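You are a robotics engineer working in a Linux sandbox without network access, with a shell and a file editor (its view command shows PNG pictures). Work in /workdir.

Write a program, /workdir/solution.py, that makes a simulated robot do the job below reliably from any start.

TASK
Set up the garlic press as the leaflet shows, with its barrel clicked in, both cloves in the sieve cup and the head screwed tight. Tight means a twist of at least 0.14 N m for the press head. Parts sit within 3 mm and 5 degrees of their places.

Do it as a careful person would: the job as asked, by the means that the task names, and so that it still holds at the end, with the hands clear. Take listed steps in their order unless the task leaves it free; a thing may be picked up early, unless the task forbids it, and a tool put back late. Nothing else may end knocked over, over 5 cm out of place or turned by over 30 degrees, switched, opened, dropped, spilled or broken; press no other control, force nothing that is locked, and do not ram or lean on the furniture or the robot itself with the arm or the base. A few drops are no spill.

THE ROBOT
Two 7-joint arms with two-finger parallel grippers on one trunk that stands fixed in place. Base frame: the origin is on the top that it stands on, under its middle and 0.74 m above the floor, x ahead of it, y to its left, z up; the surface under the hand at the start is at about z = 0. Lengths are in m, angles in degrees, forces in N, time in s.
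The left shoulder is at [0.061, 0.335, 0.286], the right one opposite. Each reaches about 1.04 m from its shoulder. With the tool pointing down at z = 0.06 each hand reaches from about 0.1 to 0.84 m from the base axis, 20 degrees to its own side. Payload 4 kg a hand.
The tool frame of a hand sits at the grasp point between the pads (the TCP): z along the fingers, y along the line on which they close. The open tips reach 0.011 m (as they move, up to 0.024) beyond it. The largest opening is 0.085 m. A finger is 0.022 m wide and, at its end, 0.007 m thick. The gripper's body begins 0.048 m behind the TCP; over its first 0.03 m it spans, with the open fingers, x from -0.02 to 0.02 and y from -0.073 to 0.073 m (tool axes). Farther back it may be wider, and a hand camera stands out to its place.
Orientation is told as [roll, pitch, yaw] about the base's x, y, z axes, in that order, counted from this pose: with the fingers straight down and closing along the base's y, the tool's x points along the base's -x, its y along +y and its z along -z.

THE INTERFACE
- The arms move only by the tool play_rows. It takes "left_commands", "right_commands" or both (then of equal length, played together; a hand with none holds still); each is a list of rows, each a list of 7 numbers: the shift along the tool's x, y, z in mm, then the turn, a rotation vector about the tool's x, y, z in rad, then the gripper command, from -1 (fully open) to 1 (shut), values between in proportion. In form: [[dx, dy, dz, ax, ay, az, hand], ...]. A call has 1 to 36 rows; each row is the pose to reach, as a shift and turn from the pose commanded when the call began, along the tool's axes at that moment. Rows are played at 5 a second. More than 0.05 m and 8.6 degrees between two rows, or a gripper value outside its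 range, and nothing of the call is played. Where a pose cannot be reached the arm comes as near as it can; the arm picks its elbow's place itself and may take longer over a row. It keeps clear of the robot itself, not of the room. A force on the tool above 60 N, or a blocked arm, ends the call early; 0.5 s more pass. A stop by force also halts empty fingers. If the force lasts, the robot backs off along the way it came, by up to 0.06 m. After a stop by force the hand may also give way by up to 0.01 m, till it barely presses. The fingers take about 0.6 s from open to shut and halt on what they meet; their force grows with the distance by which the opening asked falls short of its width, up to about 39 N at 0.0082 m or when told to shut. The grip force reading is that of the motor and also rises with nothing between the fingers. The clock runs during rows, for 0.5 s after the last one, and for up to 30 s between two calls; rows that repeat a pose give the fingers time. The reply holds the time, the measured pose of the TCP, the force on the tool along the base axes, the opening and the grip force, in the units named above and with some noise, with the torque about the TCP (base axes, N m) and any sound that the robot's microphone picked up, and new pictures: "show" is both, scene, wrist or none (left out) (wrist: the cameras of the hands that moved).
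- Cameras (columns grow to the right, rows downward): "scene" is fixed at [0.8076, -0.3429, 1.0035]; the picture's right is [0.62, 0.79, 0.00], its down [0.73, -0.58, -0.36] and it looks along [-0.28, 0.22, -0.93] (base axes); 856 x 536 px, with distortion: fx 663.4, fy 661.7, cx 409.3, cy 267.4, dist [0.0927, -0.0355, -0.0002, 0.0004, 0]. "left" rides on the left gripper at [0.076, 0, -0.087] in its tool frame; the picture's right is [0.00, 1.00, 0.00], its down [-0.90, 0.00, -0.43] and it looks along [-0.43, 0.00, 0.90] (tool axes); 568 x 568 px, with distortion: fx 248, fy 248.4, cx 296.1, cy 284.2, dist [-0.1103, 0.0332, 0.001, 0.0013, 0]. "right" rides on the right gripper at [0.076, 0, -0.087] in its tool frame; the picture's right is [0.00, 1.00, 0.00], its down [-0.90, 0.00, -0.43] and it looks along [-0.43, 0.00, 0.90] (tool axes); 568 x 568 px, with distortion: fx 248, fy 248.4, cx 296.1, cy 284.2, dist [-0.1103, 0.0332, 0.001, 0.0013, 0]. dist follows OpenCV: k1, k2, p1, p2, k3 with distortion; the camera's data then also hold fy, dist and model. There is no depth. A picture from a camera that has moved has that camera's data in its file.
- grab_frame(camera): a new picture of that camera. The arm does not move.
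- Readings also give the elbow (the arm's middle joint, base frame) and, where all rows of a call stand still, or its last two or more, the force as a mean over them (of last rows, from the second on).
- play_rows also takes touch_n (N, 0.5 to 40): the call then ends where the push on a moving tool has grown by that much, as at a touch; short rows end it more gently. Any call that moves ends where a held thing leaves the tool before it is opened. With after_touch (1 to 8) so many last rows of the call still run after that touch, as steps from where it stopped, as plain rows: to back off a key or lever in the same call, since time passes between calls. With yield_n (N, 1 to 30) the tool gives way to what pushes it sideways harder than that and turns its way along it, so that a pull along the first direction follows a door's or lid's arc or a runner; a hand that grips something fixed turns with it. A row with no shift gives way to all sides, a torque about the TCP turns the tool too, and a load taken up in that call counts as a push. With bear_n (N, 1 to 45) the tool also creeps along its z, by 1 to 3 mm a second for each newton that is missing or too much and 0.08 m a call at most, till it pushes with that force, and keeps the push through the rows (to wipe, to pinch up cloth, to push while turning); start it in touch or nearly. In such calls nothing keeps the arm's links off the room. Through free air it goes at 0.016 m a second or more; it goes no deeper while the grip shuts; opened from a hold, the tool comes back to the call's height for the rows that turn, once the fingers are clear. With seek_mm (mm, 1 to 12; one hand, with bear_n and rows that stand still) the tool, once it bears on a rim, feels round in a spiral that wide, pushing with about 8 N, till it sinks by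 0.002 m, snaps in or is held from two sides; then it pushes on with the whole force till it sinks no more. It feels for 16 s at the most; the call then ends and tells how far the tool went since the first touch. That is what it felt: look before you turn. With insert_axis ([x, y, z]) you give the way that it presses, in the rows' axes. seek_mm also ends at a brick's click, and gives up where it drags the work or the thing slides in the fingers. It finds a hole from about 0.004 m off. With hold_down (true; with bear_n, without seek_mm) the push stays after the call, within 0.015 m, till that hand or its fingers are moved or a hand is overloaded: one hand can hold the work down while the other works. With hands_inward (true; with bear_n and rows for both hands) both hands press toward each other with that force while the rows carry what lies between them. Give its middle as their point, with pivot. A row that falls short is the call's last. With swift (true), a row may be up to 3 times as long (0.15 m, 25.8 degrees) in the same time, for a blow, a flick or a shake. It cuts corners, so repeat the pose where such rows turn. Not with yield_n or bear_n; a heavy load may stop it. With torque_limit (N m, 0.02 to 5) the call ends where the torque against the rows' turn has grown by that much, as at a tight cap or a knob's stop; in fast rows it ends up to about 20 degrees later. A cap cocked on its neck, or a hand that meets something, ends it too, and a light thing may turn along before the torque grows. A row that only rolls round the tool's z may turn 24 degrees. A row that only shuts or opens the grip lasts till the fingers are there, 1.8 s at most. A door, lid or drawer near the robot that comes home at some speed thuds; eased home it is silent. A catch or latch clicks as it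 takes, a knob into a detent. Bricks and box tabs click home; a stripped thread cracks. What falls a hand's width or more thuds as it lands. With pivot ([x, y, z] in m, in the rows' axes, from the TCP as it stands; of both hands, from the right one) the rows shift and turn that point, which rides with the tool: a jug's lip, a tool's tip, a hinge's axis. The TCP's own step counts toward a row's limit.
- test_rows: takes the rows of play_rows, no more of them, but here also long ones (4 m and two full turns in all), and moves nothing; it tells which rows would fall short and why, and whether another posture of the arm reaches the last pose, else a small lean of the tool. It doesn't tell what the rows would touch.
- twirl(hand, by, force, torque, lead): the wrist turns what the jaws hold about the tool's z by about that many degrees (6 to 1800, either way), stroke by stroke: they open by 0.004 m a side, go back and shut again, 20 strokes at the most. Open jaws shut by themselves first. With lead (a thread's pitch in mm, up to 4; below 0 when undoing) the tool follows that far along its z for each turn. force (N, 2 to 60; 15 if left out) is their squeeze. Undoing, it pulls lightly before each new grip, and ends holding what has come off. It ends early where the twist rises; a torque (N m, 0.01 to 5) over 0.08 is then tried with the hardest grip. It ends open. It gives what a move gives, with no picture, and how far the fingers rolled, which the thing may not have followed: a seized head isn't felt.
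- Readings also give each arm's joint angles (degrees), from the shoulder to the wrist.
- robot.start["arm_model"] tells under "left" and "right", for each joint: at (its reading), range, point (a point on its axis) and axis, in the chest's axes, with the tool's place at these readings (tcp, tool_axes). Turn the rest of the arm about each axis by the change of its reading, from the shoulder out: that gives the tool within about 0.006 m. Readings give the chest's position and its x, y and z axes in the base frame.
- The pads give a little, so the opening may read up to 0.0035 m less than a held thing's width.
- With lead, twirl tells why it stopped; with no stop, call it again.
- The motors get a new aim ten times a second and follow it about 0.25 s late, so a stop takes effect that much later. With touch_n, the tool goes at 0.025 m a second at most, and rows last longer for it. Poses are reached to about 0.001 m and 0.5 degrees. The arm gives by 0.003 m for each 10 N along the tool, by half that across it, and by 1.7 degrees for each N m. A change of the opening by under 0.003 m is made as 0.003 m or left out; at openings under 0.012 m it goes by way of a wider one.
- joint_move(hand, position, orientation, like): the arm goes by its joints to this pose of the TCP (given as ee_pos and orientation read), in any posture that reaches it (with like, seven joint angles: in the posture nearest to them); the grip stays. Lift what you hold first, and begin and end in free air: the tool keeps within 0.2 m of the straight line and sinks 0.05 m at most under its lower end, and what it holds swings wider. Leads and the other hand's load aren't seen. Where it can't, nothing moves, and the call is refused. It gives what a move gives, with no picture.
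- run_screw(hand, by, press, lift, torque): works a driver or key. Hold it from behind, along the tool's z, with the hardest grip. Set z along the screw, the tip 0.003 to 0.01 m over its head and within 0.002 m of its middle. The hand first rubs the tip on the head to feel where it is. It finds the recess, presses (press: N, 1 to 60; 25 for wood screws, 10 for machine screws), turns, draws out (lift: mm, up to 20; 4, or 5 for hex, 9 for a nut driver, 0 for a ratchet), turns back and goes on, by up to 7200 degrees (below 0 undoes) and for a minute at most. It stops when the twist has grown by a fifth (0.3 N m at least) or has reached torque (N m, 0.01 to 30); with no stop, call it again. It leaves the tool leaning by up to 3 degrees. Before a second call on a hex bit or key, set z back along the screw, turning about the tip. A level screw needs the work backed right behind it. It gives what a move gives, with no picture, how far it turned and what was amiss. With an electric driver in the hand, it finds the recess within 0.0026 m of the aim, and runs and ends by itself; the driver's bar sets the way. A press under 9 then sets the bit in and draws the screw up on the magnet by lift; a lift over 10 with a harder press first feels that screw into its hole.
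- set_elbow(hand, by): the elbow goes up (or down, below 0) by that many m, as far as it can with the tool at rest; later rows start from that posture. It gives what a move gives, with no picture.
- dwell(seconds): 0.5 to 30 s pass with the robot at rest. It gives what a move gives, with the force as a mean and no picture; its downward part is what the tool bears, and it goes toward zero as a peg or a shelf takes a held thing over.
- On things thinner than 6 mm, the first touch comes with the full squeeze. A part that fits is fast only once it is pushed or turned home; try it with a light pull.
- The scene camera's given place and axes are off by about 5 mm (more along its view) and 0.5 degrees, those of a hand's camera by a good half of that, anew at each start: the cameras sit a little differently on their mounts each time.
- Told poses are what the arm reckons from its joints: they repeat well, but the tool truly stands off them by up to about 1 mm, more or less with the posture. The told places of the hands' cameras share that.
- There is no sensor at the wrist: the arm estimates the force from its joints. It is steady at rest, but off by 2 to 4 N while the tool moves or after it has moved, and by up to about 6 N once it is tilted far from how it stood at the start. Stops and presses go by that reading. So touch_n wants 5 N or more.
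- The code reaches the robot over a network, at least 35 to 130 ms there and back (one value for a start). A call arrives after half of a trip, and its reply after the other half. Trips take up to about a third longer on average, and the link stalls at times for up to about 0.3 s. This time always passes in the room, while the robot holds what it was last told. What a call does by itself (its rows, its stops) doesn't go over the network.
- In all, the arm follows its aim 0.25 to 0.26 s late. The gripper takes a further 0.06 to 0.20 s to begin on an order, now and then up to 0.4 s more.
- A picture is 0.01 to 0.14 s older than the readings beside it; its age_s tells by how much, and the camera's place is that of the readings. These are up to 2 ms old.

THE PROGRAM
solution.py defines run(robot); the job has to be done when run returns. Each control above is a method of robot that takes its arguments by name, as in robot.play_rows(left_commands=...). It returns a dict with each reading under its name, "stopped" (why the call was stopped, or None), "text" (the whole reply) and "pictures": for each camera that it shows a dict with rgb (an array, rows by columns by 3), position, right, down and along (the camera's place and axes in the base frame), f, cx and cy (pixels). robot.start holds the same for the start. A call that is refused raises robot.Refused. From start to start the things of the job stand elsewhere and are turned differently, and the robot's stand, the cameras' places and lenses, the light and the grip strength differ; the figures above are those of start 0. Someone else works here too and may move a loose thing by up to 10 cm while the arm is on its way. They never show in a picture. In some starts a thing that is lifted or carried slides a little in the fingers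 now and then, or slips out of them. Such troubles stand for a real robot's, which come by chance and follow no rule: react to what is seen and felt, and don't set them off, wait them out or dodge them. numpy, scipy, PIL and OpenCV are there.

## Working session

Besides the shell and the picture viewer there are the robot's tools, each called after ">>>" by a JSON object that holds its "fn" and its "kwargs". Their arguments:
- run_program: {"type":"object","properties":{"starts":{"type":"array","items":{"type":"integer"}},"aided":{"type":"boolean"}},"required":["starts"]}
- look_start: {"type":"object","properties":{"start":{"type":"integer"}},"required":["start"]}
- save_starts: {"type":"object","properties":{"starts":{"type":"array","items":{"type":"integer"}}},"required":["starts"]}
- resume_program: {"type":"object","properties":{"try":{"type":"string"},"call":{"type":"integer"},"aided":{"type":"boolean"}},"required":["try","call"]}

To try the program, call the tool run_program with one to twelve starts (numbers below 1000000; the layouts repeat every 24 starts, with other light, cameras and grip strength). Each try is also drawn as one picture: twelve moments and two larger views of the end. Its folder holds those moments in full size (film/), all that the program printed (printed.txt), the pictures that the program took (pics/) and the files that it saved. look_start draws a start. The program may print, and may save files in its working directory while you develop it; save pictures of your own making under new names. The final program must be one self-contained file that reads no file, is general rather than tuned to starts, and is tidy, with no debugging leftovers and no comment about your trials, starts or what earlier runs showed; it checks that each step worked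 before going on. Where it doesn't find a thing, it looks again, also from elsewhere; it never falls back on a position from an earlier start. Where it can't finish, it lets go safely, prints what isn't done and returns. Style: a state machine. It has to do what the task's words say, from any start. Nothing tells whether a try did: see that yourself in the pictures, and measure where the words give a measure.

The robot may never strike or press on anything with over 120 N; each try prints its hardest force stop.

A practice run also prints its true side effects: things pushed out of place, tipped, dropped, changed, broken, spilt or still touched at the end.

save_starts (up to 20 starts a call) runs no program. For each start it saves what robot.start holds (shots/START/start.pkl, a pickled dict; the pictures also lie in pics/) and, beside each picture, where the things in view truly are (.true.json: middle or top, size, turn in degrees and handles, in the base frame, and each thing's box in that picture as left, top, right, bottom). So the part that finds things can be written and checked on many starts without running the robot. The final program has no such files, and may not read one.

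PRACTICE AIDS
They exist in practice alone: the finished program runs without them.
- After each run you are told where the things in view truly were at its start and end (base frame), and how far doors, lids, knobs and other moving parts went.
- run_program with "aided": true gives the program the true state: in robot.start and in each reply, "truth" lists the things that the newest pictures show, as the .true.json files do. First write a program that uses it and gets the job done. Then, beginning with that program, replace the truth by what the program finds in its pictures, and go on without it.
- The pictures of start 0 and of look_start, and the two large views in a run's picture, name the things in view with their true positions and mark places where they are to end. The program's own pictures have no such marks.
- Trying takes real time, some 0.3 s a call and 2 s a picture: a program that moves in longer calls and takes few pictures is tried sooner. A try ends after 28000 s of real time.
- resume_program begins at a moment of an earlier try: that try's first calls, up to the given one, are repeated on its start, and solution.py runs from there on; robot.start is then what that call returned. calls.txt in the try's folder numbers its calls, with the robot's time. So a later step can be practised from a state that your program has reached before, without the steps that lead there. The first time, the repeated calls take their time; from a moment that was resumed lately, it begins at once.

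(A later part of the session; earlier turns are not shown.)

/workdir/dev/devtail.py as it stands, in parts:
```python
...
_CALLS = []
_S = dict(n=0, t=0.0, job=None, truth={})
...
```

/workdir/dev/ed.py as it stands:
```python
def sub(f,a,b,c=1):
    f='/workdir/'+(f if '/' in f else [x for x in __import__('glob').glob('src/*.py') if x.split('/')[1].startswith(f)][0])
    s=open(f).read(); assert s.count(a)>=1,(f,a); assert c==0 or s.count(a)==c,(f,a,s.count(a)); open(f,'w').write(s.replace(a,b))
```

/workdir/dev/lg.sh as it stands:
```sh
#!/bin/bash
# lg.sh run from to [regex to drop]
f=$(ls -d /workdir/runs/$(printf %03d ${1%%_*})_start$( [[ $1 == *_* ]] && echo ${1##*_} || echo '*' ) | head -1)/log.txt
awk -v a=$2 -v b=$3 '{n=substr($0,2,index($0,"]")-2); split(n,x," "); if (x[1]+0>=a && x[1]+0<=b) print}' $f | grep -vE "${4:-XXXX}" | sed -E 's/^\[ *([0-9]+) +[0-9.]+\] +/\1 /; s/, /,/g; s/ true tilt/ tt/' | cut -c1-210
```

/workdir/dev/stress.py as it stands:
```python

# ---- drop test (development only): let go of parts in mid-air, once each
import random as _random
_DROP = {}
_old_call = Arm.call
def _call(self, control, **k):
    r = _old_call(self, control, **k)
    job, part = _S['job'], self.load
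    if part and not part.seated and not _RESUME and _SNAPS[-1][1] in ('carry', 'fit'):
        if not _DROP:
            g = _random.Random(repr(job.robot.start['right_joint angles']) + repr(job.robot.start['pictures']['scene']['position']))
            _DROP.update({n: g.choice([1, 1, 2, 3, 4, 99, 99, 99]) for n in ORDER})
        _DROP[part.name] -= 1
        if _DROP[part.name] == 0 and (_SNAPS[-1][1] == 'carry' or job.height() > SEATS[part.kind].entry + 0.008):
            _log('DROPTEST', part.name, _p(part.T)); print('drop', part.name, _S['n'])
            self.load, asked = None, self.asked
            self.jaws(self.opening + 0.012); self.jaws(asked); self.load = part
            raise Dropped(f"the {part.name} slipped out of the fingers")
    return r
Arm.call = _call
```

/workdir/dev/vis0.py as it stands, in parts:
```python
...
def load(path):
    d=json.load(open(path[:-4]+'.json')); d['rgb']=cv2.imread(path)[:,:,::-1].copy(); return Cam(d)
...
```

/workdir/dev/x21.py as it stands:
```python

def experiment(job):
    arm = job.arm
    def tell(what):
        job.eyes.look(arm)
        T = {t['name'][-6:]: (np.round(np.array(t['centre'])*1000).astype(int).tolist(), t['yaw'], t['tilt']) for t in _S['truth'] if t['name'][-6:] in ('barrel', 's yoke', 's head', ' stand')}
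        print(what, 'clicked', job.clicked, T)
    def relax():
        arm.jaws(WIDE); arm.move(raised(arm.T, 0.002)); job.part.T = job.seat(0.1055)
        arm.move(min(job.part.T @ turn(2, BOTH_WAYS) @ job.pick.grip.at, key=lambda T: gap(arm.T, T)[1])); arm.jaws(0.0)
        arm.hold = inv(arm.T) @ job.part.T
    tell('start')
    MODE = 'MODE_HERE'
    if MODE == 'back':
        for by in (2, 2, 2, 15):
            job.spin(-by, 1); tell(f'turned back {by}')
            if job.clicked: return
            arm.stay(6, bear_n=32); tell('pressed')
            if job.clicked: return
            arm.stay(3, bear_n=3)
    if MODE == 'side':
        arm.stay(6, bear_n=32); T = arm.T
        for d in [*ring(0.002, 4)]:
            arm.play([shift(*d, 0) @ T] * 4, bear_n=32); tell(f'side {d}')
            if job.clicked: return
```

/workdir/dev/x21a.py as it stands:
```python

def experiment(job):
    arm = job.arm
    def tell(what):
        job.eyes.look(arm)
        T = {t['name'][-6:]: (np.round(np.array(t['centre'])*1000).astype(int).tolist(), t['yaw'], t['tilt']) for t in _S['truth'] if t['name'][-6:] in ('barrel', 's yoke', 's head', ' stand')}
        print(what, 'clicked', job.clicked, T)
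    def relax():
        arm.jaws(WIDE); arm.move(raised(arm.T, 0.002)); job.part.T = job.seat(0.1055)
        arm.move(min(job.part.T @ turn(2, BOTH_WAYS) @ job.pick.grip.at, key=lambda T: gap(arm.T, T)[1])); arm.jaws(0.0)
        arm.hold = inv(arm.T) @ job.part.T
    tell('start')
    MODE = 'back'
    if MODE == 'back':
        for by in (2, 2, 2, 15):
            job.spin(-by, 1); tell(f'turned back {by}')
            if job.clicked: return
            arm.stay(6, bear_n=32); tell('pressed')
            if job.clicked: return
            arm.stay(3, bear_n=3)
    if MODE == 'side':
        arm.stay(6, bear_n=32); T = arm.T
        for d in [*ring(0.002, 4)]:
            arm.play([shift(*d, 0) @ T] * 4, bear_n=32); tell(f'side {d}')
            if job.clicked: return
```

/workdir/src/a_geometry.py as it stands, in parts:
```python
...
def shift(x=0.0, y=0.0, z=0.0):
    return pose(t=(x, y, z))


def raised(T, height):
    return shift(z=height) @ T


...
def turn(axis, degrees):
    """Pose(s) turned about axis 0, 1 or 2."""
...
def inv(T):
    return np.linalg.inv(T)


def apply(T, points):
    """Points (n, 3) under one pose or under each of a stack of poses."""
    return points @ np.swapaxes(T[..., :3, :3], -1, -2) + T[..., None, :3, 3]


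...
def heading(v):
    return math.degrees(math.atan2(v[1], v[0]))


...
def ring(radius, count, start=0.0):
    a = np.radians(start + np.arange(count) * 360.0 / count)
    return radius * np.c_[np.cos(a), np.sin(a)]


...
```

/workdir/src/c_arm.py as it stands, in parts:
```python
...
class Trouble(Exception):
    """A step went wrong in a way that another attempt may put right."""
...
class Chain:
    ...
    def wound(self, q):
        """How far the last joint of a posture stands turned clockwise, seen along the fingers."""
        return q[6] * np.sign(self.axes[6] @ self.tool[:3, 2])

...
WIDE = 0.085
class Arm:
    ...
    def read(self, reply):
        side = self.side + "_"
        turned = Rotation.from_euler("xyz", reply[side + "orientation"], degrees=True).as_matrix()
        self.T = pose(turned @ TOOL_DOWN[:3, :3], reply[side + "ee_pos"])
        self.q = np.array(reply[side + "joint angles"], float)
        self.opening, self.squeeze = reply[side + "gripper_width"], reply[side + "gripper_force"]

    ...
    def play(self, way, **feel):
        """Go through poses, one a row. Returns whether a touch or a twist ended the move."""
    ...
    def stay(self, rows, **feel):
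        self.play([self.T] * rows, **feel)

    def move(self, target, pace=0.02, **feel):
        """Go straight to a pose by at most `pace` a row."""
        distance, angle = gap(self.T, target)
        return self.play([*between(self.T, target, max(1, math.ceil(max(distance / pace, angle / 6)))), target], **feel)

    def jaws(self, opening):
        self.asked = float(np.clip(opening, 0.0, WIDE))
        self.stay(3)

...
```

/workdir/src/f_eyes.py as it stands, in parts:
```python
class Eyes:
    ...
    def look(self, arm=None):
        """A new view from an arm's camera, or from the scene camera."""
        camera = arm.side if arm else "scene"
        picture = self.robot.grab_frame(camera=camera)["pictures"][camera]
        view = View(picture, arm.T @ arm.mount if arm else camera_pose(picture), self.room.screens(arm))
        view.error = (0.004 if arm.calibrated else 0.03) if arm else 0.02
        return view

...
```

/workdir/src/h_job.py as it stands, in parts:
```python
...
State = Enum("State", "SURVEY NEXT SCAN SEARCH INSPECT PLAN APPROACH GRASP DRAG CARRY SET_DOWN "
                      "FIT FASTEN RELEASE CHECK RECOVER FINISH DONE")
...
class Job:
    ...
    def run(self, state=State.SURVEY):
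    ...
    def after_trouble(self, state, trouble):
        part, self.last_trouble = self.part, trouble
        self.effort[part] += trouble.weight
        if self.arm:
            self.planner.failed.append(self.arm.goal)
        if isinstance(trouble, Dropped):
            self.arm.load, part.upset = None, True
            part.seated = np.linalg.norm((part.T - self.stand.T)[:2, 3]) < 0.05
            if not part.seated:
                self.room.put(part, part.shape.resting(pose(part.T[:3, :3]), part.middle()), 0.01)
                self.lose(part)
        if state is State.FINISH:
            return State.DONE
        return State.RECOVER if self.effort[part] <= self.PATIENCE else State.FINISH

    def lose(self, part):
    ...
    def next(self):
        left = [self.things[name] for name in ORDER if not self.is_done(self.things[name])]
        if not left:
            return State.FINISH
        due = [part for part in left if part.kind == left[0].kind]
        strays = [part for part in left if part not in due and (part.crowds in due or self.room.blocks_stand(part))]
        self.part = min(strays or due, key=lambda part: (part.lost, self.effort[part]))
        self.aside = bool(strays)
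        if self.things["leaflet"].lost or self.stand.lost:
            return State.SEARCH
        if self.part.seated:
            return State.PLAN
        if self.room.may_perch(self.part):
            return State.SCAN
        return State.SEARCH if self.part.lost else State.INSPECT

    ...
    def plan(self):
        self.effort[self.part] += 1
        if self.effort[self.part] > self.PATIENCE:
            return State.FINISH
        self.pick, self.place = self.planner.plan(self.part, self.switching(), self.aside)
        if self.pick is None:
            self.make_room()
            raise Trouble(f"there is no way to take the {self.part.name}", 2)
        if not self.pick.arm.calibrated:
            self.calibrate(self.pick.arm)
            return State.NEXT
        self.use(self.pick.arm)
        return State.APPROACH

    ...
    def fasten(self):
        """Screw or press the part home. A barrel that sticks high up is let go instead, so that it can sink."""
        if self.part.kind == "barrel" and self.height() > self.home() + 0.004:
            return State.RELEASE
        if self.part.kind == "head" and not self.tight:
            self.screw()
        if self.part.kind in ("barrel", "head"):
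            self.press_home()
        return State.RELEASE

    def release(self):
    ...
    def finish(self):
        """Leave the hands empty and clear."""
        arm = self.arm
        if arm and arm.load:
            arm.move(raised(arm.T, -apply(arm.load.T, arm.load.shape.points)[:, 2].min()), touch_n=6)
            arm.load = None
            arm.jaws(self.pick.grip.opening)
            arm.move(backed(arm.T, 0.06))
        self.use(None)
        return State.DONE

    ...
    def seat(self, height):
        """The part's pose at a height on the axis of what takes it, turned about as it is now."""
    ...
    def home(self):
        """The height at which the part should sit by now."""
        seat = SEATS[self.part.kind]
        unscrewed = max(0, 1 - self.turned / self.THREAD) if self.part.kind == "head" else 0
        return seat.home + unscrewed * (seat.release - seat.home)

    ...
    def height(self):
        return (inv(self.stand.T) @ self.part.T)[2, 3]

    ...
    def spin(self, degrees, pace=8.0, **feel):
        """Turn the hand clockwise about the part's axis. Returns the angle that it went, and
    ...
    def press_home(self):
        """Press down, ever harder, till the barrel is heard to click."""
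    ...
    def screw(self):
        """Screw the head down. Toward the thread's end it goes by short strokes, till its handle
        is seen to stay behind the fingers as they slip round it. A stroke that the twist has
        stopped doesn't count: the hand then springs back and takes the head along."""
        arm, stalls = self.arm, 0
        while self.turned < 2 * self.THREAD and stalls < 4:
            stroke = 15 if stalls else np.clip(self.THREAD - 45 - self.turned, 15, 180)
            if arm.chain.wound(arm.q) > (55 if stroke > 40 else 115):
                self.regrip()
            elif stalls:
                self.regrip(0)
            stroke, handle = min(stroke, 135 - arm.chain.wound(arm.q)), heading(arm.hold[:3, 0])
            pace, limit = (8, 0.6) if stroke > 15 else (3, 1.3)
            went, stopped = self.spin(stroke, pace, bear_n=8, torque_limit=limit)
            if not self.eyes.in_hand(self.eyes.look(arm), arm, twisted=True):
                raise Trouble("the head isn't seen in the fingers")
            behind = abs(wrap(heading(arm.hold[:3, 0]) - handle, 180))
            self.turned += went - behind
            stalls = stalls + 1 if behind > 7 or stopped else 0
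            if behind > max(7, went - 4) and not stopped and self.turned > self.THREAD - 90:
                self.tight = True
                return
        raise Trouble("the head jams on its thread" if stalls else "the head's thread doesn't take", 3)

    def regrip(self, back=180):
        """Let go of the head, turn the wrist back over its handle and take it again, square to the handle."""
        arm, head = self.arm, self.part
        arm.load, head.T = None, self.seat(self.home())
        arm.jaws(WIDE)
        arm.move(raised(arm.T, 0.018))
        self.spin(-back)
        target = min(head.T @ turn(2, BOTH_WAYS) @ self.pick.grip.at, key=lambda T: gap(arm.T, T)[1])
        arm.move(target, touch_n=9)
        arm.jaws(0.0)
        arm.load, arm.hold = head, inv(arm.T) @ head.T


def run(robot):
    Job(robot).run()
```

>>> {"fn": "resume_program", "kwargs": {"try": "063_start7", "call": 380, "aided": true}}

```text
start 7: the program ran to its end; ended at 872 s after 21 calls; force stops 0; side effects: press head is still touched; picture: runs/064_start7/film.png
truly, at the start (base frame, m): press stand middle [0.219, 0.022, 0.044], turned 13.0 degrees; steel catch cup middle [0.364, 0.113, 0.016], turned -87.0 degrees; press yoke middle [0.472, -0.241, 0.005], turned -80.0 degrees; steel sieve cup middle [0.143, -0.265, 0.022], turned -84.0 degrees; plump garlic clove middle [0.217, 0.242, 0.011], turned -113.0 degrees; plump garlic clove middle [0.206, 0.206, 0.011], turned -97.0 degrees; brass barrel middle [0.088, -0.108, 0.029], turned 113.0 degrees; press head middle [0.234, -0.136, 0.027], turned 107.0 degrees; leaflet middle [0.553, 0.112, 0.133], turned -99.0 degrees; white saucer middle [0.211, 0.222, 0.008], turned -106.0 degrees
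truly, at the end (base frame, m): press stand middle [0.219, 0.022, 0.044], turned 13.0 degrees; steel catch cup middle [0.219, 0.022, 0.031], turned -179.0 degrees; press yoke middle [0.219, 0.022, 0.075], turned -167.0 degrees; brass barrel middle [0.219, 0.022, 0.087], turned 135.0 degrees; press head middle [0.22, 0.021, 0.14], turned 31.0 degrees; white saucer middle [0.211, 0.222, 0.008], turned -106.0 degrees; leaflet middle [0.553, 0.112, 0.133], turned -99.0 degrees
start clicked False {' stand': ([219, 22, 44], 13.0, 0), 's yoke': ([219, 22, 75], -168.0, 0), 'barrel': ([219, 22, 88], 131.0, 0), 's head': ([219, 22, 141], 11.0, 0)}
turned back 2 clicked False {' stand': ([219, 22, 44], 13.0, 0), 's yoke': ([219, 22, 75], -168.0, 0), 'barrel': ([219, 22, 88], 132.0, 0), 's head': ([219, 22, 141], 12.0, 0)}
pressed clicked False {' stand': ([219, 22, 44], 13.0, 0), 's yoke': ([219, 22, 75], -168.0, 0), 'barrel': ([220, 21, 87], 132.0, 0), 's head': ([220, 21, 140], 12.0, 0)}
turned back 2 clicked False {' stand': ([219, 22, 44], 13.0, 0), 's yoke': ([219, 21, 75], -167.0, 0), 'barrel': ([219, 21, 87], 135.0, 0), 's head': ([219, 21, 140], 14.0, 0)}
pressed clicked False {' stand': ([219, 22, 44], 13.0, 0), 's yoke': ([219, 21, 75], -167.0, 0), 'barrel': ([219, 21, 87], 135.0, 0), 's head': ([219, 21, 140], 14.0, 0)}
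turned back 2 clicked False {' stand': ([219, 22, 44], 13.0, 0), 's yoke': ([219, 22, 75], -167.0, 0), 'barrel': ([219, 22, 87], 135.0, 0), 's head': ([220, 22, 140], 16.0, 0)}
pressed clicked False {' stand': ([219, 22, 44], 13.0, 0), 's yoke': ([219, 22, 75], -167.0, 0), 'barrel': ([219, 22, 87], 135.0, 0), 's head': ([219, 22, 140], 16.0, 0)}
turned back 15 clicked False {' stand': ([219, 22, 44], 13.0, 0), 's yoke': ([219, 22, 75], -167.0, 0), 'barrel': ([219, 22, 87], 135.0, 0), 's head': ([220, 21, 140], 31.0, 0)}
pressed clicked False {' stand': ([219, 22, 44], 13.0, 0), 's yoke': ([219, 22, 75], -167.0, 0), 'barrel': ([219, 22, 87], 135.0, 0), 's head': ([219, 21, 140], 31.0, 0)}
calls 401 robot 872s cpu 2s wall 65s
```

```bash
cd /workdir && cat >> dev/x21.py <<'E'
    if MODE == 'lift':
        for by in (0.002, 0.004, 0.007):
            T = arm.T
            arm.move(raised(T, by), pace=0.002); tell(f'lifted {by} F {_CALLS[-1][2]["left_force"]}')
            arm.move(T, pace=0.002, touch_n=10)
            arm.stay(6, bear_n=32); tell('pressed')
            if job.clicked: return
            arm.stay(3, bear_n=3)
E
sed "s/MODE_HERE/lift/" dev/x21.py > dev/x21a.py; python dev/build.py resume 63_7 380 fasten dev/x21a.py
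```

```text
resume 063_start7 380 fasten
2424 lines
```

>>> {"fn": "resume_program", "kwargs": {"try": "063_start7", "call": 380, "aided": true}}

```text
start 7: the program ran to its end; ended at 868 s after 19 calls; force stops 0; side effects: press head is still touched; picture: runs/065_start7/film.png
truly, at the start (base frame, m): press stand middle [0.219, 0.022, 0.044], turned 13.0 degrees; steel catch cup middle [0.364, 0.113, 0.016], turned -87.0 degrees; press yoke middle [0.472, -0.241, 0.005], turned -80.0 degrees; steel sieve cup middle [0.143, -0.265, 0.022], turned -84.0 degrees; plump garlic clove middle [0.217, 0.242, 0.011], turned -113.0 degrees; plump garlic clove middle [0.206, 0.206, 0.011], turned -97.0 degrees; brass barrel middle [0.088, -0.108, 0.029], turned 113.0 degrees; press head middle [0.234, -0.136, 0.027], turned 107.0 degrees; leaflet middle [0.553, 0.112, 0.133], turned -99.0 degrees; white saucer middle [0.211, 0.222, 0.008], turned -106.0 degrees
truly, at the end (base frame, m): press stand middle [0.219, 0.022, 0.044], turned 13.0 degrees; steel catch cup middle [0.219, 0.022, 0.031], turned -179.0 degrees; press yoke middle [0.219, 0.021, 0.075], turned -167.0 degrees; brass barrel middle [0.219, 0.021, 0.087], turned 131.0 degrees; press head middle [0.219, 0.021, 0.14], turned 11.0 degrees; white saucer middle [0.211, 0.222, 0.008], turned -106.0 degrees; leaflet middle [0.553, 0.112, 0.133], turned -99.0 degrees
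start clicked False {' stand': ([219, 22, 44], 13.0, 0), 's yoke': ([219, 22, 75], -168.0, 0), 'barrel': ([219, 22, 88], 131.0, 0), 's head': ([219, 22, 141], 11.0, 0)}
lifted 0.002 F [-1.4, 0.2, -0.8] clicked False {' stand': ([219, 22, 44], 13.0, 0), 's yoke': ([219, 22, 75], -168.0, 0), 'barrel': ([219, 22, 88], 131.0, 0), 's head': ([219, 22, 141], 11.0, 0)}
pressed clicked False {' stand': ([219, 22, 44], 13.0, 0), 's yoke': ([219, 22, 75], -168.0, 0), 'barrel': ([219, 22, 87], 131.0, 0), 's head': ([219, 21, 140], 11.0, 0)}
lifted 0.004 F [0.0, -2.0, 1.1] clicked False {' stand': ([219, 22, 44], 13.0, 0), 's yoke': ([219, 22, 75], -167.0, 0), 'barrel': ([219, 22, 89], 131.0, 0), 's head': ([219, 22, 142], 11.0, 0)}
pressed clicked False {' stand': ([219, 22, 44], 13.0, 0), 's yoke': ([219, 22, 75], -167.0, 0), 'barrel': ([219, 22, 87], 131.0, 0), 's head': ([219, 22, 140], 11.0, 0)}
lifted 0.007 F [-1.6, -0.7, -4.8] clicked False {' stand': ([219, 22, 44], 13.0, 0), 's yoke': ([219, 22, 75], -167.0, 0), 'barrel': ([219, 22, 92], 131.0, 0), 's head': ([219, 22, 145], 11.0, 0)}
pressed clicked False {' stand': ([219, 22, 44], 13.0, 0), 's yoke': ([219, 21, 75], -167.0, 0), 'barrel': ([219, 21, 87], 131.0, 0), 's head': ([219, 21, 140], 11.0, 0)}
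calls 399 robot 868s cpu 2s wall 51s
```

```bash
cd /workdir && cat >> dev/x21.py <<'E'
    if MODE == 'loose':
        job.spin(-30, 3); tell('loosened')
        arm.stay(6, bear_n=32); tell('pressed')
        if job.clicked: return
        arm.jaws(WIDE); tell('opened')
        if job.clicked: return
        relax(); tell('regripped'); arm.stay(6, bear_n=32); T = arm.T
        for d in [*ring(0.002, 4)]:
            arm.play([shift(*d, 0) @ T] * 4, bear_n=32); tell(f'side {d}')
            if job.clicked: return
        for d in [*ring(3, 4)]:
            arm.play([T @ turn(0, d[0]) @ turn(1, d[1])] * 4, bear_n=32); tell(f'tilt {d}')
            if job.clicked: return
E
sed "s/MODE_HERE/loose/" dev/x21.py > dev/x21a.py; python dev/build.py resume 63_7 380 fasten dev/x21a.py
```

```text
resume 063_start7 380 fasten
2437 lines
```

>>> {"fn": "resume_program", "kwargs": {"try": "063_start7", "call": 380, "aided": true}}

```text
start 7: the program ran to its end; ended at 879 s after 29 calls; force stops 0; side effects: press head is still touched; picture: runs/066_start7/film.png
truly, at the start (base frame, m): press stand middle [0.219, 0.022, 0.044], turned 13.0 degrees; steel catch cup middle [0.364, 0.113, 0.016], turned -87.0 degrees; press yoke middle [0.472, -0.241, 0.005], turned -80.0 degrees; steel sieve cup middle [0.143, -0.265, 0.022], turned -84.0 degrees; plump garlic clove middle [0.217, 0.242, 0.011], turned -113.0 degrees; plump garlic clove middle [0.206, 0.206, 0.011], turned -97.0 degrees; brass barrel middle [0.088, -0.108, 0.029], turned 113.0 degrees; press head middle [0.234, -0.136, 0.027], turned 107.0 degrees; leaflet middle [0.553, 0.112, 0.133], turned -99.0 degrees; white saucer middle [0.211, 0.222, 0.008], turned -106.0 degrees
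truly, at the end (base frame, m): press stand middle [0.219, 0.022, 0.044], turned 13.0 degrees; steel catch cup middle [0.219, 0.022, 0.031], turned -179.0 degrees; press yoke middle [0.219, 0.022, 0.075], turned -167.0 degrees; brass barrel middle [0.22, 0.021, 0.087], turned 134.0 degrees; press head middle [0.22, 0.02, 0.14], turned 40.0 degrees; white saucer middle [0.211, 0.222, 0.008], turned -106.0 degrees; leaflet middle [0.553, 0.112, 0.133], turned -99.0 degrees
start clicked False {' stand': ([219, 22, 44], 13.0, 0), 's yoke': ([219, 22, 75], -168.0, 0), 'barrel': ([219, 22, 88], 131.0, 0), 's head': ([219, 22, 141], 11.0, 0)}
loosened clicked False {' stand': ([219, 22, 44], 13.0, 0), 's yoke': ([219, 22, 75], -167.0, 0), 'barrel': ([219, 22, 88], 135.0, 0), 's head': ([219, 22, 141], 40.0, 0)}
pressed clicked False {' stand': ([219, 22, 44], 13.0, 0), 's yoke': ([219, 22, 75], -167.0, 0), 'barrel': ([219, 22, 87], 135.0, 0), 's head': ([219, 22, 140], 41.0, 0)}
opened clicked False {' stand': ([219, 22, 44], 13.0, 0), 's yoke': ([219, 22, 75], -167.0, 0), 'barrel': ([219, 22, 87], 135.0, 0), 's head': ([219, 22, 140], 41.0, 0)}
regripped clicked False {' stand': ([219, 22, 44], 13.0, 0), 's yoke': ([219, 22, 75], -167.0, 0), 'barrel': ([219, 22, 87], 134.0, 0), 's head': ([219, 22, 140], 40.0, 0)}
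side [0.002 0.   ] clicked False {' stand': ([219, 22, 44], 13.0, 0), 's yoke': ([219, 22, 75], -167.0, 0), 'barrel': ([219, 22, 87], 134.0, 0), 's head': ([219, 22, 140], 40.0, 0)}
side [0.    0.002] clicked False {' stand': ([219, 22, 44], 13.0, 0), 's yoke': ([219, 22, 75], -167.0, 0), 'barrel': ([219, 22, 87], 134.0, 0), 's head': ([219, 22, 140], 40.0, 0)}
side [-0.002  0.   ] clicked False {' stand': ([219, 22, 44], 13.0, 0), 's yoke': ([219, 22, 75], -167.0, 0), 'barrel': ([219, 22, 87], 134.0, 0), 's head': ([219, 22, 140], 40.0, 0)}
side [-0.    -0.002] clicked False {' stand': ([219, 22, 44], 13.0, 0), 's yoke': ([219, 22, 75], -167.0, 0), 'barrel': ([219, 22, 87], 134.0, 0), 's head': ([219, 22, 140], 40.0, 0)}
tilt [3. 0.] clicked False {' stand': ([219, 22, 44], 13.0, 0), 's yoke': ([219, 22, 75], -167.0, 1), 'barrel': ([219, 22, 87], 134.0, 1), 's head': ([219, 23, 140], 40.0, 2)}
tilt [0. 3.] clicked False {' stand': ([219, 22, 44], 13.0, 0), 's yoke': ([219, 22, 75], -167.0, 1), 'barrel': ([219, 22, 87], 134.0, 1), 's head': ([220, 23, 140], 40.0, 1)}
tilt [-3.  0.] clicked False {' stand': ([219, 22, 44], 13.0, 0), 's yoke': ([219, 22, 75], -167.0, 1), 'barrel': ([220, 21, 88], 134.0, 2), 's head': ([222, 20, 141], 40.0, 2)}
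tilt [-0. -3.] clicked False {' stand': ([219, 22, 44], 13.0, 0), 's yoke': ([219, 22, 75], -167.0, 1), 'barrel': ([220, 21, 87], 134.0, 1), 's head': ([220, 20, 140], 40.0, 1)}
calls 409 robot 879s cpu 4s wall 88s
```

```bash
cd /workdir; cat >> dev/x21.py <<'E'
    if MODE == 'high':
        T = arm.T
        for by in (0.010, 0.016, 0.03):
            arm.move(raised(T, by), pace=0.003); tell(f'lifted {by} F {_CALLS[-1][2]["left_force"]}')
            arm.move(raised(T, -0.001), pace=0.002, touch_n=10); tell(f'lowered F {_CALLS[-1][2]["left_force"]}')
            for f in (32, 45):
                arm.stay(6, bear_n=f); tell('pressed')
                if job.clicked: return
            arm.jaws(WIDE); arm.move(raised(arm.T, 0.01)); arm.move(T); arm.jaws(0.0)
E
sed "s/MODE_HERE/high/" dev/x21.py > dev/x21a.py; python dev/build.py resume 63_7 380 fasten dev/x21a.py; grep -nE -B2 -A2 "pop|snap" runs/015_start15/printed.txt | cut -c1-200 | head -30
```

```text
resume 063_start7 380 fasten
2446 lines
73-615 z 0.1317 Fz 4.8 Mz -0.05 lag -0 0.106 -155.0 -96.0
74-630 z 0.1316 Fz 5.3 Mz -0.02 lag -0 0.106 -155.0 -96.0
75:   >> heard: pop
76-645 z 0.1314 Fz 4.1 Mz 0.03 lag 0 0.106 -155.0 -96.0
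77-660 z 0.1313 Fz 5.3 Mz -0.05 lag -0 0.106 -155.0 -96.0
--
80-705 z 0.1312 Fz 5.5 Mz -0.08 lag -0 0.105 -156.0 -96.0
81-720 z 0.1312 Fz 4.5 Mz 0.14 lag -0 0.105 -158.0 -96.0
82:   >> heard: snap
83-735 z 0.1308 Fz 4.0 Mz 0.13 lag 12 0.105 -158.0 -96.0
84-750 z 0.1306 Fz 2.2 Mz 0.52 lag 27 0.105 -158.0 -96.0
```

>>> {"fn": "resume_program", "kwargs": {"try": "063_start7", "call": 380, "aided": true}}

```text
start 7: the program ran to its end; ended at 897 s after 37 calls; force stops 0; side effects: press head is still touched; picture: runs/067_start7/film.png
truly, at the start (base frame, m): press stand middle [0.219, 0.022, 0.044], turned 13.0 degrees; steel catch cup middle [0.364, 0.113, 0.016], turned -87.0 degrees; press yoke middle [0.472, -0.241, 0.005], turned -80.0 degrees; steel sieve cup middle [0.143, -0.265, 0.022], turned -84.0 degrees; plump garlic clove middle [0.217, 0.242, 0.011], turned -113.0 degrees; plump garlic clove middle [0.206, 0.206, 0.011], turned -97.0 degrees; brass barrel middle [0.088, -0.108, 0.029], turned 113.0 degrees; press head middle [0.234, -0.136, 0.027], turned 107.0 degrees; leaflet middle [0.553, 0.112, 0.133], turned -99.0 degrees; white saucer middle [0.211, 0.222, 0.008], turned -106.0 degrees
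truly, at the end (base frame, m): press stand middle [0.219, 0.022, 0.044], turned 13.0 degrees; steel catch cup middle [0.219, 0.022, 0.031], turned -179.0 degrees; press yoke middle [0.219, 0.022, 0.075], turned -167.0 degrees; brass barrel middle [0.219, 0.022, 0.088], turned 132.0 degrees; press head middle [0.219, 0.022, 0.141], turned 11.0 degrees; white saucer middle [0.211, 0.222, 0.008], turned -106.0 degrees; leaflet middle [0.553, 0.112, 0.133], turned -99.0 degrees
start clicked False {' stand': ([219, 22, 44], 13.0, 0), 's yoke': ([219, 22, 75], -168.0, 0), 'barrel': ([219, 22, 88], 131.0, 0), 's head': ([219, 22, 141], 11.0, 0)}
lifted 0.01 F [-1.3, -0.1, -3.7] clicked False {' stand': ([219, 22, 44], 13.0, 0), 's yoke': ([219, 22, 75], -167.0, 0), 'barrel': ([219, 22, 96], 131.0, 0), 's head': ([219, 22, 149], 11.0, 0)}
lowered F [-0.7, 0.5, 2.1] clicked False {' stand': ([219, 22, 44], 13.0, 0), 's yoke': ([219, 22, 75], -167.0, 0), 'barrel': ([219, 22, 88], 131.0, 0), 's head': ([219, 22, 141], 11.0, 0)}
pressed clicked False {' stand': ([219, 22, 44], 13.0, 0), 's yoke': ([219, 22, 75], -168.0, 0), 'barrel': ([219, 22, 87], 131.0, 0), 's head': ([219, 21, 140], 11.0, 0)}
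pressed clicked False {' stand': ([219, 22, 44], 13.0, 0), 's yoke': ([219, 22, 75], -168.0, 0), 'barrel': ([219, 22, 87], 131.0, 0), 's head': ([219, 21, 140], 11.0, 0)}
lifted 0.016 F [0.2, -2.8, -4.9] clicked False {' stand': ([219, 22, 44], 13.0, 0), 's yoke': ([219, 22, 75], -167.0, 0), 'barrel': ([218, 23, 99], 131.0, 0), 's head': ([219, 23, 152], 11.0, 0)}
lowered F [0.6, -3.5, -1.3] clicked False {' stand': ([219, 22, 44], 13.0, 0), 's yoke': ([219, 22, 75], -167.0, 0), 'barrel': ([219, 22, 90], 131.0, 0), 's head': ([219, 22, 143], 11.0, 0)}
pressed clicked False {' stand': ([219, 22, 44], 13.0, 0), 's yoke': ([219, 22, 75], -167.0, 0), 'barrel': ([219, 22, 87], 131.0, 0), 's head': ([219, 22, 140], 11.0, 0)}
pressed clicked False {' stand': ([219, 22, 44], 13.0, 0), 's yoke': ([219, 22, 75], -167.0, 0), 'barrel': ([219, 22, 87], 131.0, 0), 's head': ([219, 22, 140], 11.0, 0)}
lifted 0.03 F [0.0, 0.0, -3.1] clicked False {' stand': ([219, 22, 44], 13.0, 0), 's yoke': ([219, 22, 75], -167.0, 0), 'barrel': ([218, 24, 115], 132.0, 1), 's head': ([218, 23, 168], 11.0, 1)}
lowered F [-1.4, -0.2, 0.1] clicked False {' stand': ([219, 22, 44], 13.0, 0), 's yoke': ([219, 22, 75], -167.0, 0), 'barrel': ([218, 23, 106], 132.0, 1), 's head': ([219, 23, 159], 11.0, 1)}
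pressed clicked False {' stand': ([219, 22, 44], 13.0, 0), 's yoke': ([219, 22, 75], -167.0, 0), 'barrel': ([219, 22, 88], 132.0, 0), 's head': ([219, 22, 141], 11.0, 0)}
pressed clicked False {' stand': ([219, 22, 44], 13.0, 0), 's yoke': ([219, 22, 75], -167.0, 0), 'barrel': ([219, 22, 87], 132.0, 0), 's head': ([219, 22, 140], 11.0, 0)}
calls 417 robot 897s cpu 4s wall 122s
```

```bash
cd /workdir
cat > dev/x22.py <<'E'

def experiment(job):
    arm = job.arm
    arm.read(job.robot.r.start); arm.asked = 0.0
    job.turned = TURNED
    head = job.part; head.T = job.seat(job.home()); head.T = shift(*head.T[:3, 3]) @ turn(2, heading(arm.T[:3, 0]))
    arm.load, arm.hold = head, inv(arm.T) @ head.T
    def tell(what):
        r = _CALLS[-1][2]; s = arm.side + '_'
        job.eyes.look(arm)
        T = {t['name'][-6:]: (np.round(np.array(t['centre'])*1000).astype(int).tolist(), t['yaw'], t['tilt']) for t in _S['truth'] if t['name'][-6:] in ('barrel', 's head')}
        print(what, 'clicked', job.clicked, r[s + 'force'], r[s + 'moment'], T)
    job.spin(STROKE, 8, bear_n=BEAR, torque_limit=0.6); tell('stroke')
    if not job.clicked:
        arm.jaws(WIDE); tell('opened')
E
cat > dev/mk22.sh <<'E'
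# mk22.sh RUN snapcall TURNED STROKE BEAR
sed "s/TURNED/$3/; s/STROKE/$4/; s/BEAR/$5/" dev/x22.py > dev/x22a.py; python dev/build.py resume $1 $2 fasten dev/x22a.py
E
bash dev/mk22.sh 63_7 325 540 136 8; dev/lg.sh 61_1 0 2000 | grep -E "measure barrel" | cut -c1-160 | head -3
```

```text
resume 063_start7 325 fasten
2406 lines
115 measure barrel ['m0.11 s1.00 M-2.8 (-1.4,1.4,0.0) lean0.0 yaw-0.0']   ERR[ 427.2 -131.3   59. ] tt100 yaw-27.0
117 measure barrel ['m0.13 s1.00 M-2.4 (-0.6,-1.2,0.0) lean0.0 yaw-0.0']   ERR[ 427.7 -131.3   59. ] tt100 yaw-27.0
119 measure barrel ['m0.14 s1.00 M-2.2 (1.0,-2.5,0.0) lean0.0 yaw0.0']   ERR[ 427.8 -131.2   59. ] tt100 yaw-27.0
```

>>> {"fn": "resume_program", "kwargs": {"try": "063_start7", "call": 351, "aided": true}}

```text
start 7: the program ran to its end; ended at 803 s after 2 calls; force stops 0; side effects: press head is still touched; picture: runs/068_start7/film.png
truly, at the start (base frame, m): press stand middle [0.219, 0.022, 0.044], turned 13.0 degrees; steel catch cup middle [0.364, 0.113, 0.016], turned -87.0 degrees; press yoke middle [0.472, -0.241, 0.005], turned -80.0 degrees; steel sieve cup middle [0.143, -0.265, 0.022], turned -84.0 degrees; plump garlic clove middle [0.217, 0.242, 0.011], turned -113.0 degrees; plump garlic clove middle [0.206, 0.206, 0.011], turned -97.0 degrees; brass barrel middle [0.088, -0.108, 0.029], turned 113.0 degrees; press head middle [0.234, -0.136, 0.027], turned 107.0 degrees; leaflet middle [0.553, 0.112, 0.133], turned -99.0 degrees; white saucer middle [0.211, 0.222, 0.008], turned -106.0 degrees
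truly, at the end (base frame, m): press stand middle [0.219, 0.022, 0.044], turned 13.0 degrees; steel catch cup middle [0.219, 0.022, 0.031], turned -179.0 degrees; press yoke middle [0.219, 0.022, 0.075], turned -167.0 degrees; brass barrel middle [0.219, 0.022, 0.087], turned 133.0 degrees; press head middle [0.219, 0.022, 0.14], turned 58.0 degrees; white saucer middle [0.211, 0.222, 0.008], turned -106.0 degrees; leaflet middle [0.553, 0.112, 0.133], turned -99.0 degrees
stroke clicked True [-0.5, 2.3, 9.6] [0.3, -0.17, -0.26] {'barrel': ([219, 22, 87], 133.0, 0), 's head': ([219, 22, 140], 58.0, 0)}
calls 327 robot 803s cpu 1s wall 14s
```

```bash
cd /workdir; cat > dev/x23.py <<'E'

def experiment(job):
    arm = job.arm
    def tell(what):
        r = _CALLS[-1][2]; s = arm.side + '_'
        job.eyes.look(job.arm)
        T = {t['name'][-6:]: (np.round(np.array(t['centre'])*1000).astype(int).tolist(), t['yaw'], t['tilt']) for t in _S['truth'] if t['name'][-6:] in ('barrel', 's head')}
        print(what, 'clicked', job.clicked, r.get(s + 'force'), r.get(s + 'ee_pos'), T)
    job.turned = 720
    while job.turned > -60:
        if arm.chain.wound(arm.q) < -55: job.regrip(-180)
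        stroke = min(job.turned + 61, 180, 135 + arm.chain.wound(arm.q))
        job.turned += job.spin(-stroke, bear_n=5)[0]; tell(f'turned {job.turned:.0f}')
    for f in (32, 45):
        if not job.clicked: arm.stay(6, bear_n=f); tell('pressed')
    if job.clicked: return
    arm.stay(4, bear_n=2); arm.move(raised(arm.T, 0.035), pace=0.005); tell('lifted')
    job.part.seated = False; job.tight = False; job.turned = 0
    job.run(State.RECOVER)
E
python dev/build.py resume 63_7 380 fasten dev/x23.py
```

```text
resume 063_start7 380 fasten
2410 lines
```

>>> {"fn": "resume_program", "kwargs": {"try": "063_start7", "call": 380, "aided": true}}

```text
start 7: the program ran to its end; ended at 912 s after 27 calls; force stops 0; side effects: press head is still touched; picture: runs/069_start7/film.png
truly, at the start (base frame, m): press stand middle [0.219, 0.022, 0.044], turned 13.0 degrees; steel catch cup middle [0.364, 0.113, 0.016], turned -87.0 degrees; press yoke middle [0.472, -0.241, 0.005], turned -80.0 degrees; steel sieve cup middle [0.143, -0.265, 0.022], turned -84.0 degrees; plump garlic clove middle [0.217, 0.242, 0.011], turned -113.0 degrees; plump garlic clove middle [0.206, 0.206, 0.011], turned -97.0 degrees; brass barrel middle [0.088, -0.108, 0.029], turned 113.0 degrees; press head middle [0.234, -0.136, 0.027], turned 107.0 degrees; leaflet middle [0.553, 0.112, 0.133], turned -99.0 degrees; white saucer middle [0.211, 0.222, 0.008], turned -106.0 degrees
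truly, at the end (base frame, m): press stand middle [0.219, 0.022, 0.044], turned 13.0 degrees; steel catch cup middle [0.219, 0.022, 0.031], turned -179.0 degrees; press yoke middle [0.219, 0.022, 0.075], turned -167.0 degrees; brass barrel middle [0.219, 0.021, 0.087], turned 135.0 degrees; press head middle [0.219, 0.021, 0.144], turned 71.0 degrees; white saucer middle [0.211, 0.222, 0.008], turned -106.0 degrees; leaflet middle [0.553, 0.112, 0.133], turned -99.0 degrees
turned 540 clicked False [1.1, -0.4, 3.9] [0.2194, 0.022, 0.1313] {'barrel': ([219, 22, 88], 135.0, 0), 's head': ([219, 22, 142], -170.0, 0)}
turned 456 clicked False [-1.0, -1.2, 4.8] [0.2187, 0.0226, 0.1319] {'barrel': ([219, 22, 88], 135.0, 0), 's head': ([219, 22, 143], -85.0, 0)}
turned 289 clicked False [-0.9, 0.8, 6.6] [0.2189, 0.0218, 0.1319] {'barrel': ([219, 22, 88], 135.0, 0), 's head': ([219, 22, 143], 80.0, 0)}
turned 113 clicked False [-0.1, 2.3, 7.1] [0.2184, 0.0207, 0.1338] {'barrel': ([219, 22, 88], 135.0, 0), 's head': ([219, 22, 144], -103.0, 0)}
turned -61 clicked False [-0.7, 1.9, 8.0] [0.2187, 0.0205, 0.1338] {'barrel': ([219, 22, 88], 135.0, 0), 's head': ([219, 21, 145], 71.0, 0)}
pressed clicked True [-3.9, 6.3, 32.1] [0.2185, 0.0199, 0.1305] {'barrel': ([219, 21, 87], 135.0, 0), 's head': ([219, 21, 144], 71.0, 0)}
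calls 407 robot 911s cpu 2s wall 104s
```

```bash
cd /workdir; cat > tmp/e.py <<'E'
from ed import sub
sub('h','''        """Screw or press the part home. A barrel that sticks high up is let go instead, so that it can sink."""
        if self.part.kind == "barrel" and self.height() > self.home() + 0.004:
            return State.RELEASE
        if self.part.kind == "head" and not self.tight:
            self.screw()
        if self.part.kind in ("barrel", "head"):
            self.press_home()
        return State.RELEASE
''','''        """Press or screw the part home. A barrel that sticks high up is let go instead, so that it can sink.
        One that has popped out under the head is pressed in again through it, once it is off its thread."""
        if self.part.kind == "barrel" and self.height() < self.home() + 0.004:
            self.press_home()
        if self.part.kind == "head":
            if not self.clicked:
                self.unscrew()
                self.press_home()
                self.regrip(0)
            self.screw()
        return State.RELEASE
''')
sub('h','''                self.tight = True
                return
        raise Trouble("the head jams on its thread" if stalls else "the head's thread doesn't take", 3)
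''','''                self.tight = True
                return
            if not self.clicked:
                raise Trouble("the barrel has popped out of its catch")
        raise Trouble("the head jams on its thread" if stalls else "the head's thread doesn't take", 3)

    def unscrew(self):
        """Turn the head back till it has been off its thread for half a turn."""
        arm, self.tight = self.arm, False
        while self.turned > -177:
            if arm.chain.wound(arm.q) < -20:
                self.regrip(-180)
            stroke = min(self.turned + 180, 180, 110 + arm.chain.wound(arm.q))
            went, stopped = self.spin(-stroke, bear_n=5, torque_limit=1.3)
            self.turned += went
            if stopped:
                raise Trouble("the head won't come undone", 4)
        self.turned = 0.0
''')
sub('h','unscrewed = max(0, 1 - self.turned / self.THREAD) if','unscrewed = np.clip(1 - self.turned / self.THREAD, 0, 1) if')
sub('h','''        if arm and arm.load:
            arm.move(raised(arm.T, -apply(arm.load.T, arm.load.shape.points)[:, 2].min()), touch_n=6)
''','''        if arm and arm.load:
            if not arm.load.seated:
                arm.move(raised(arm.T, -apply(arm.load.T, arm.load.shape.points)[:, 2].min()), touch_n=6)
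''')
sub('h','''        return State.RECOVER if self.effort[part] <= self.PATIENCE else State.FINISH
''','''        return State.RECOVER if self.effort[part] < 1.5 * self.PATIENCE else State.FINISH
''')
sub('h','''        self.effort[self.part] += 1
        if self.effort[self.part] > self.PATIENCE:
            return State.FINISH
''','''        self.effort[self.part] += 1
''')
sub('h','''        self.aside = bool(strays)
''','''        self.aside = bool(strays)
        if self.effort[self.part] > self.PATIENCE:
            return State.FINISH
''')
E
dev/py tmp/e.py && python dev/build.py resume 63_7 380 fasten
```

```text
resume 063_start7 380 fasten
2410 lines
```

>>> {"fn": "resume_program", "kwargs": {"try": "063_start7", "call": 380, "aided": true}}

```text
start 7: the program ran to its end; ended at 1024 s after 71 calls; force stops 0; side effects: none; picture: runs/070_start7/film.png
truly, at the start (base frame, m): press stand middle [0.219, 0.022, 0.044], turned 13.0 degrees; steel catch cup middle [0.364, 0.113, 0.016], turned -87.0 degrees; press yoke middle [0.472, -0.241, 0.005], turned -80.0 degrees; steel sieve cup middle [0.143, -0.265, 0.022], turned -84.0 degrees; plump garlic clove middle [0.217, 0.242, 0.011], turned -113.0 degrees; plump garlic clove middle [0.206, 0.206, 0.011], turned -97.0 degrees; brass barrel middle [0.088, -0.108, 0.029], turned 113.0 degrees; press head middle [0.234, -0.136, 0.027], turned 107.0 degrees; leaflet middle [0.553, 0.112, 0.133], turned -99.0 degrees; white saucer middle [0.211, 0.222, 0.008], turned -106.0 degrees
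truly, at the end (base frame, m): press stand middle [0.219, 0.022, 0.044], turned 13.0 degrees; steel catch cup middle [0.219, 0.022, 0.031], turned -179.0 degrees; press yoke middle [0.219, 0.022, 0.075], turned -168.0 degrees; brass barrel middle [0.219, 0.022, 0.087], turned 130.0 degrees; press head middle [0.219, 0.022, 0.14], turned 170.0 degrees
The garlic press is set up.
calls 451 robot 1024s cpu 13s wall 265s
```

```bash
cd /workdir && dev/lg.sh 70_7 380 460 'follow|search|pic |play_ l 3  |play_ l 2 ' | sed -E 's/vs nominal \[[^]]*\]//' | cut -c1-170
```

```text
380 STATE FASTEN head
381 play_ l 24 {'bear_n': 5,'torque_limit': 1.3} [219.4,21.8,131.3] [0.2,0.3,-169.0] F [0.3,0.5,4.0] Mz -0.17 w 0.0537 46.7 q7 -50.8 
384 play_ l 24  [217.9,20.3,148.0] [0.3,0.2,10.7] F [-1.2,0.3,1.3] Mz -0.04 w 0.0849 0.1 q7 105.4 
387 play_ l 24 {'bear_n': 5,'torque_limit': 1.3} [219.7,21.8,132.6] [0.1,-0.3,-168.7] F [0.8,-0.2,4.0] Mz -0.07 w 0.0537 46.2 q7 -51.6 
390 play_ l 24  [218.5,21.7,149.9] [0.4,0.0,11.0] F [-0.9,0.3,0.1] Mz -0.08 w 0.0849 0.1 q7 103.5 
393 play_ l 24 {'bear_n': 5,'torque_limit': 1.3} [219.1,21.4,133.0] [-0.4,0.1,-168.5] F [-0.2,0.9,6.1] Mz -0.28 w 0.0537 46.2 q7 -53.1 
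396 play_ l 24  [218.3,22.0,149.7] [-0.3,-0.3,11.0] F [-0.8,-0.2,1.0] Mz 0.0 w 0.0849 0.0 q7 102.9 
399 play_ l 24 {'bear_n': 5,'torque_limit': 1.3} [219.0,22.1,134.1] [0.4,0.4,-168.1] F [1.1,1.5,6.4] Mz -0.07 w 0.0537 46.5 q7 -54.5 
402 play_ l 24  [218.7,20.5,151.1] [0.4,0.1,11.6] F [-0.8,-0.3,1.2] Mz -0.12 w 0.0849 0.0 q7 102.5 
405 play_ l 24 {'bear_n': 5,'torque_limit': 1.3} [219.2,22.1,134.3] [0.3,0.6,-169.8] F [-0.1,-0.5,6.1] Mz -0.2 w 0.0537 46.6 q7 -53.8 
406 play_ l 6 {'bear_n': 32} [219.7,21.7,130.5] [0.6,0.6,-169.7] F [-2.1,4.1,31.8] Mz -0.16 w 0.0537 46.1 q7 -53.3  heard: snap
412 play_ l 24 {'bear_n': 8,'torque_limit': 0.6} [218.7,21.4,133.4] [0.2,0.5,10.2] F [-1.0,1.5,6.7] Mz 0.01 w 0.054 46.7 q7 98.4 
413 in_hand True m0.83 s0.71 M3.4 m0.83 s0.70 M3.3  (218.3,21.1,107.9) lean0.2 yaw10.4   ERR[-0.6 -0.9 -0.1] tt0 yaw10.0
416 play_ l 24  [218.0,21.9,149.2] [0.2,0.5,-169.6] F [-0.5,-0.7,1.4] Mz -0.19 w 0.0849 0.1 q7 -61.9 
419 play_ l 24 {'bear_n': 8,'torque_limit': 0.6} [218.6,21.5,132.2] [0.4,-0.1,10.3] F [0.1,1.6,7.6] Mz -0.09 w 0.054 46.6 q7 91.4 
420 in_hand True m0.85 s0.70 M3.5 m0.84 s0.70 M3.5  (218.4,21.3,107.0) lean0.1 yaw-169.7   ERR[-0.6 -0.8  0. ] tt0 yaw-170.0
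423 play_ l 24  [219.0,22.2,147.4] [0.1,-0.1,-169.8] F [-1.2,-0.4,1.4] Mz -0.04 w 0.0849 0.0 q7 -65.3 
426 play_ l 24 {'bear_n': 8,'torque_limit': 0.6} [220.1,21.7,131.8] [0.3,-0.4,10.6] F [1.1,1.8,9.2] Mz -0.24 w 0.054 46.6 q7 85.3 
427 in_hand True m0.83 s0.71 M3.4 m0.76 s0.68 M2.9  (219.4,21.4,106.4) lean0.4 yaw11.1   ERR[0.3 0.3 0.4] tt0 yaw11.0
430 play_ l 24  [219.7,21.6,146.1] [0.3,-0.1,-169.6] F [-1.4,-0.9,0.5] Mz -0.18 w 0.0849 0.0 q7 -69.3 
433 play_ l 19 {'bear_n': 8,'torque_limit': 0.6} [219.8,22.0,130.5] [0.3,-0.1,55.2] F [-0.3,2.6,9.9] Mz -0.18 w 0.0537 46.6 q7 44.3 
434 in_hand True m0.83 s0.71 M3.4 m0.75 s0.69 M2.9  (219.4,21.2,105.2) lean0.1 yaw-125.7   ERR[0.5 0.2 0.2] tt0 yaw-125.0
435 play_ l 7 {'bear_n': 8,'torque_limit': 1.3} [219.9,21.8,130.4] [0.3,-0.6,39.8] F [-1.5,3.1,10.1] Mz 0.03 w 0.0537 46.3 q7 56.0 
436 in_hand True m0.84 s0.70 M3.5 m0.83 s0.70 M3.3  (219.4,21.0,105.4) lean0.4 yaw-140.5   ERR[ 0.3 -0.2  0.4] tt0 yaw-140.0
437 play_ l 7 {'bear_n': 8,'torque_limit': 1.3} [220.0,21.7,130.3] [0.2,-0.2,25.1] F [0.0,1.7,8.3] Mz 0.01 w 0.0537 46.6 q7 68.2 
438 in_hand True m0.84 s0.70 M3.4 m0.83 s0.70 M3.4  (219.0,20.8,105.5) lean0.0 yaw-155.2   ERR[ 0.  -0.2  0.5] tt0 yaw-155.0
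439 play_ l 7 {'bear_n': 8,'torque_limit': 1.3} [220.0,21.5,130.2] [0.1,-0.4,10.1] F [-0.9,1.4,7.0] Mz -0.08 w 0.0537 46.4 q7 79.9 
440 in_hand True m0.83 s0.70 M3.4 m0.83 s0.70 M3.3  (218.8,21.0,105.5) lean0.2 yaw-169.7   ERR[-0.3  0.   0.5] tt0 yaw-170.0
441 play_ l 7 {'bear_n': 8,'torque_limit': 1.3} [220.1,21.3,130.1] [0.2,-0.1,-4.8] F [-1.1,1.2,8.7] Mz -0.02 w 0.0537 47.4 q7 91.8 
442 in_hand True m0.81 s0.70 M3.3 m0.80 s0.70 M3.2  (218.6,21.2,105.4) lean0.1 yaw175.6   ERR[-0.3  0.2  0.4] tt0 yaw175.0
443 play_ l 7 {'bear_n': 8,'torque_limit': 1.3} [221.1,21.1,129.1] [-0.1,-0.4,-18.6] F [-0.4,0.7,8.1] Mz 0.6 w 0.054 47.0 q7 102.6 
444 in_hand True m0.73 s0.74 M2.9 m0.53 s0.70 M1.6  (219.0,21.5,104.7) lean0.4 yaw171.9   ERR[-0.  -0.3 -0.3] tt0 yaw170.0
444 STATE RELEASE head
446 play_ l 4  [220.0,20.5,186.5] [-0.1,-0.1,-20.0] F [-1.1,-0.1,-0.1] Mz -0.21 w 0.0705 0.1 q7 110.5 
446 STATE CHECK head
448 joint l 0  [265.1,48.8,236.2] [2.3,22.0,3.2] F [0.5,-0.3,0.9] Mz -0.12 w 0.0852 0.0 q7 123.4 
449 joint l 0  [306.7,46.3,211.9] [0.0,35.3,15.1] F [-0.2,-1.0,1.7] Mz -0.17 w 0.0852 0.2 q7 131.9 
450 measure head ['m0.88 s1.00 M5.0 (0.3,-0.1,0.0) lean0.0 yaw-1.8']   ERR[ 0.4 -0.5 -0. ] tt0 yaw170.0
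450 STATE NEXT head
450 STATE FINISH head
451 joint l 0  [297.8,329.0,604.3] [-15.5,-13.3,49.9] F [0.2,-0.3,0.3] Mz -0.14 w 0.0852 0.0 q7 132.2 
```

```bash
cd /workdir; timeout 560 dev/py dev/t_mc.py 0 1 11 6 2>&1 | tail -8 | cut -c1-200; python dev/build.py stress2
```

```text
11 0 ok  drag stage:head 18s
6 0 ok  drag stage:head 6s
2432 lines
```

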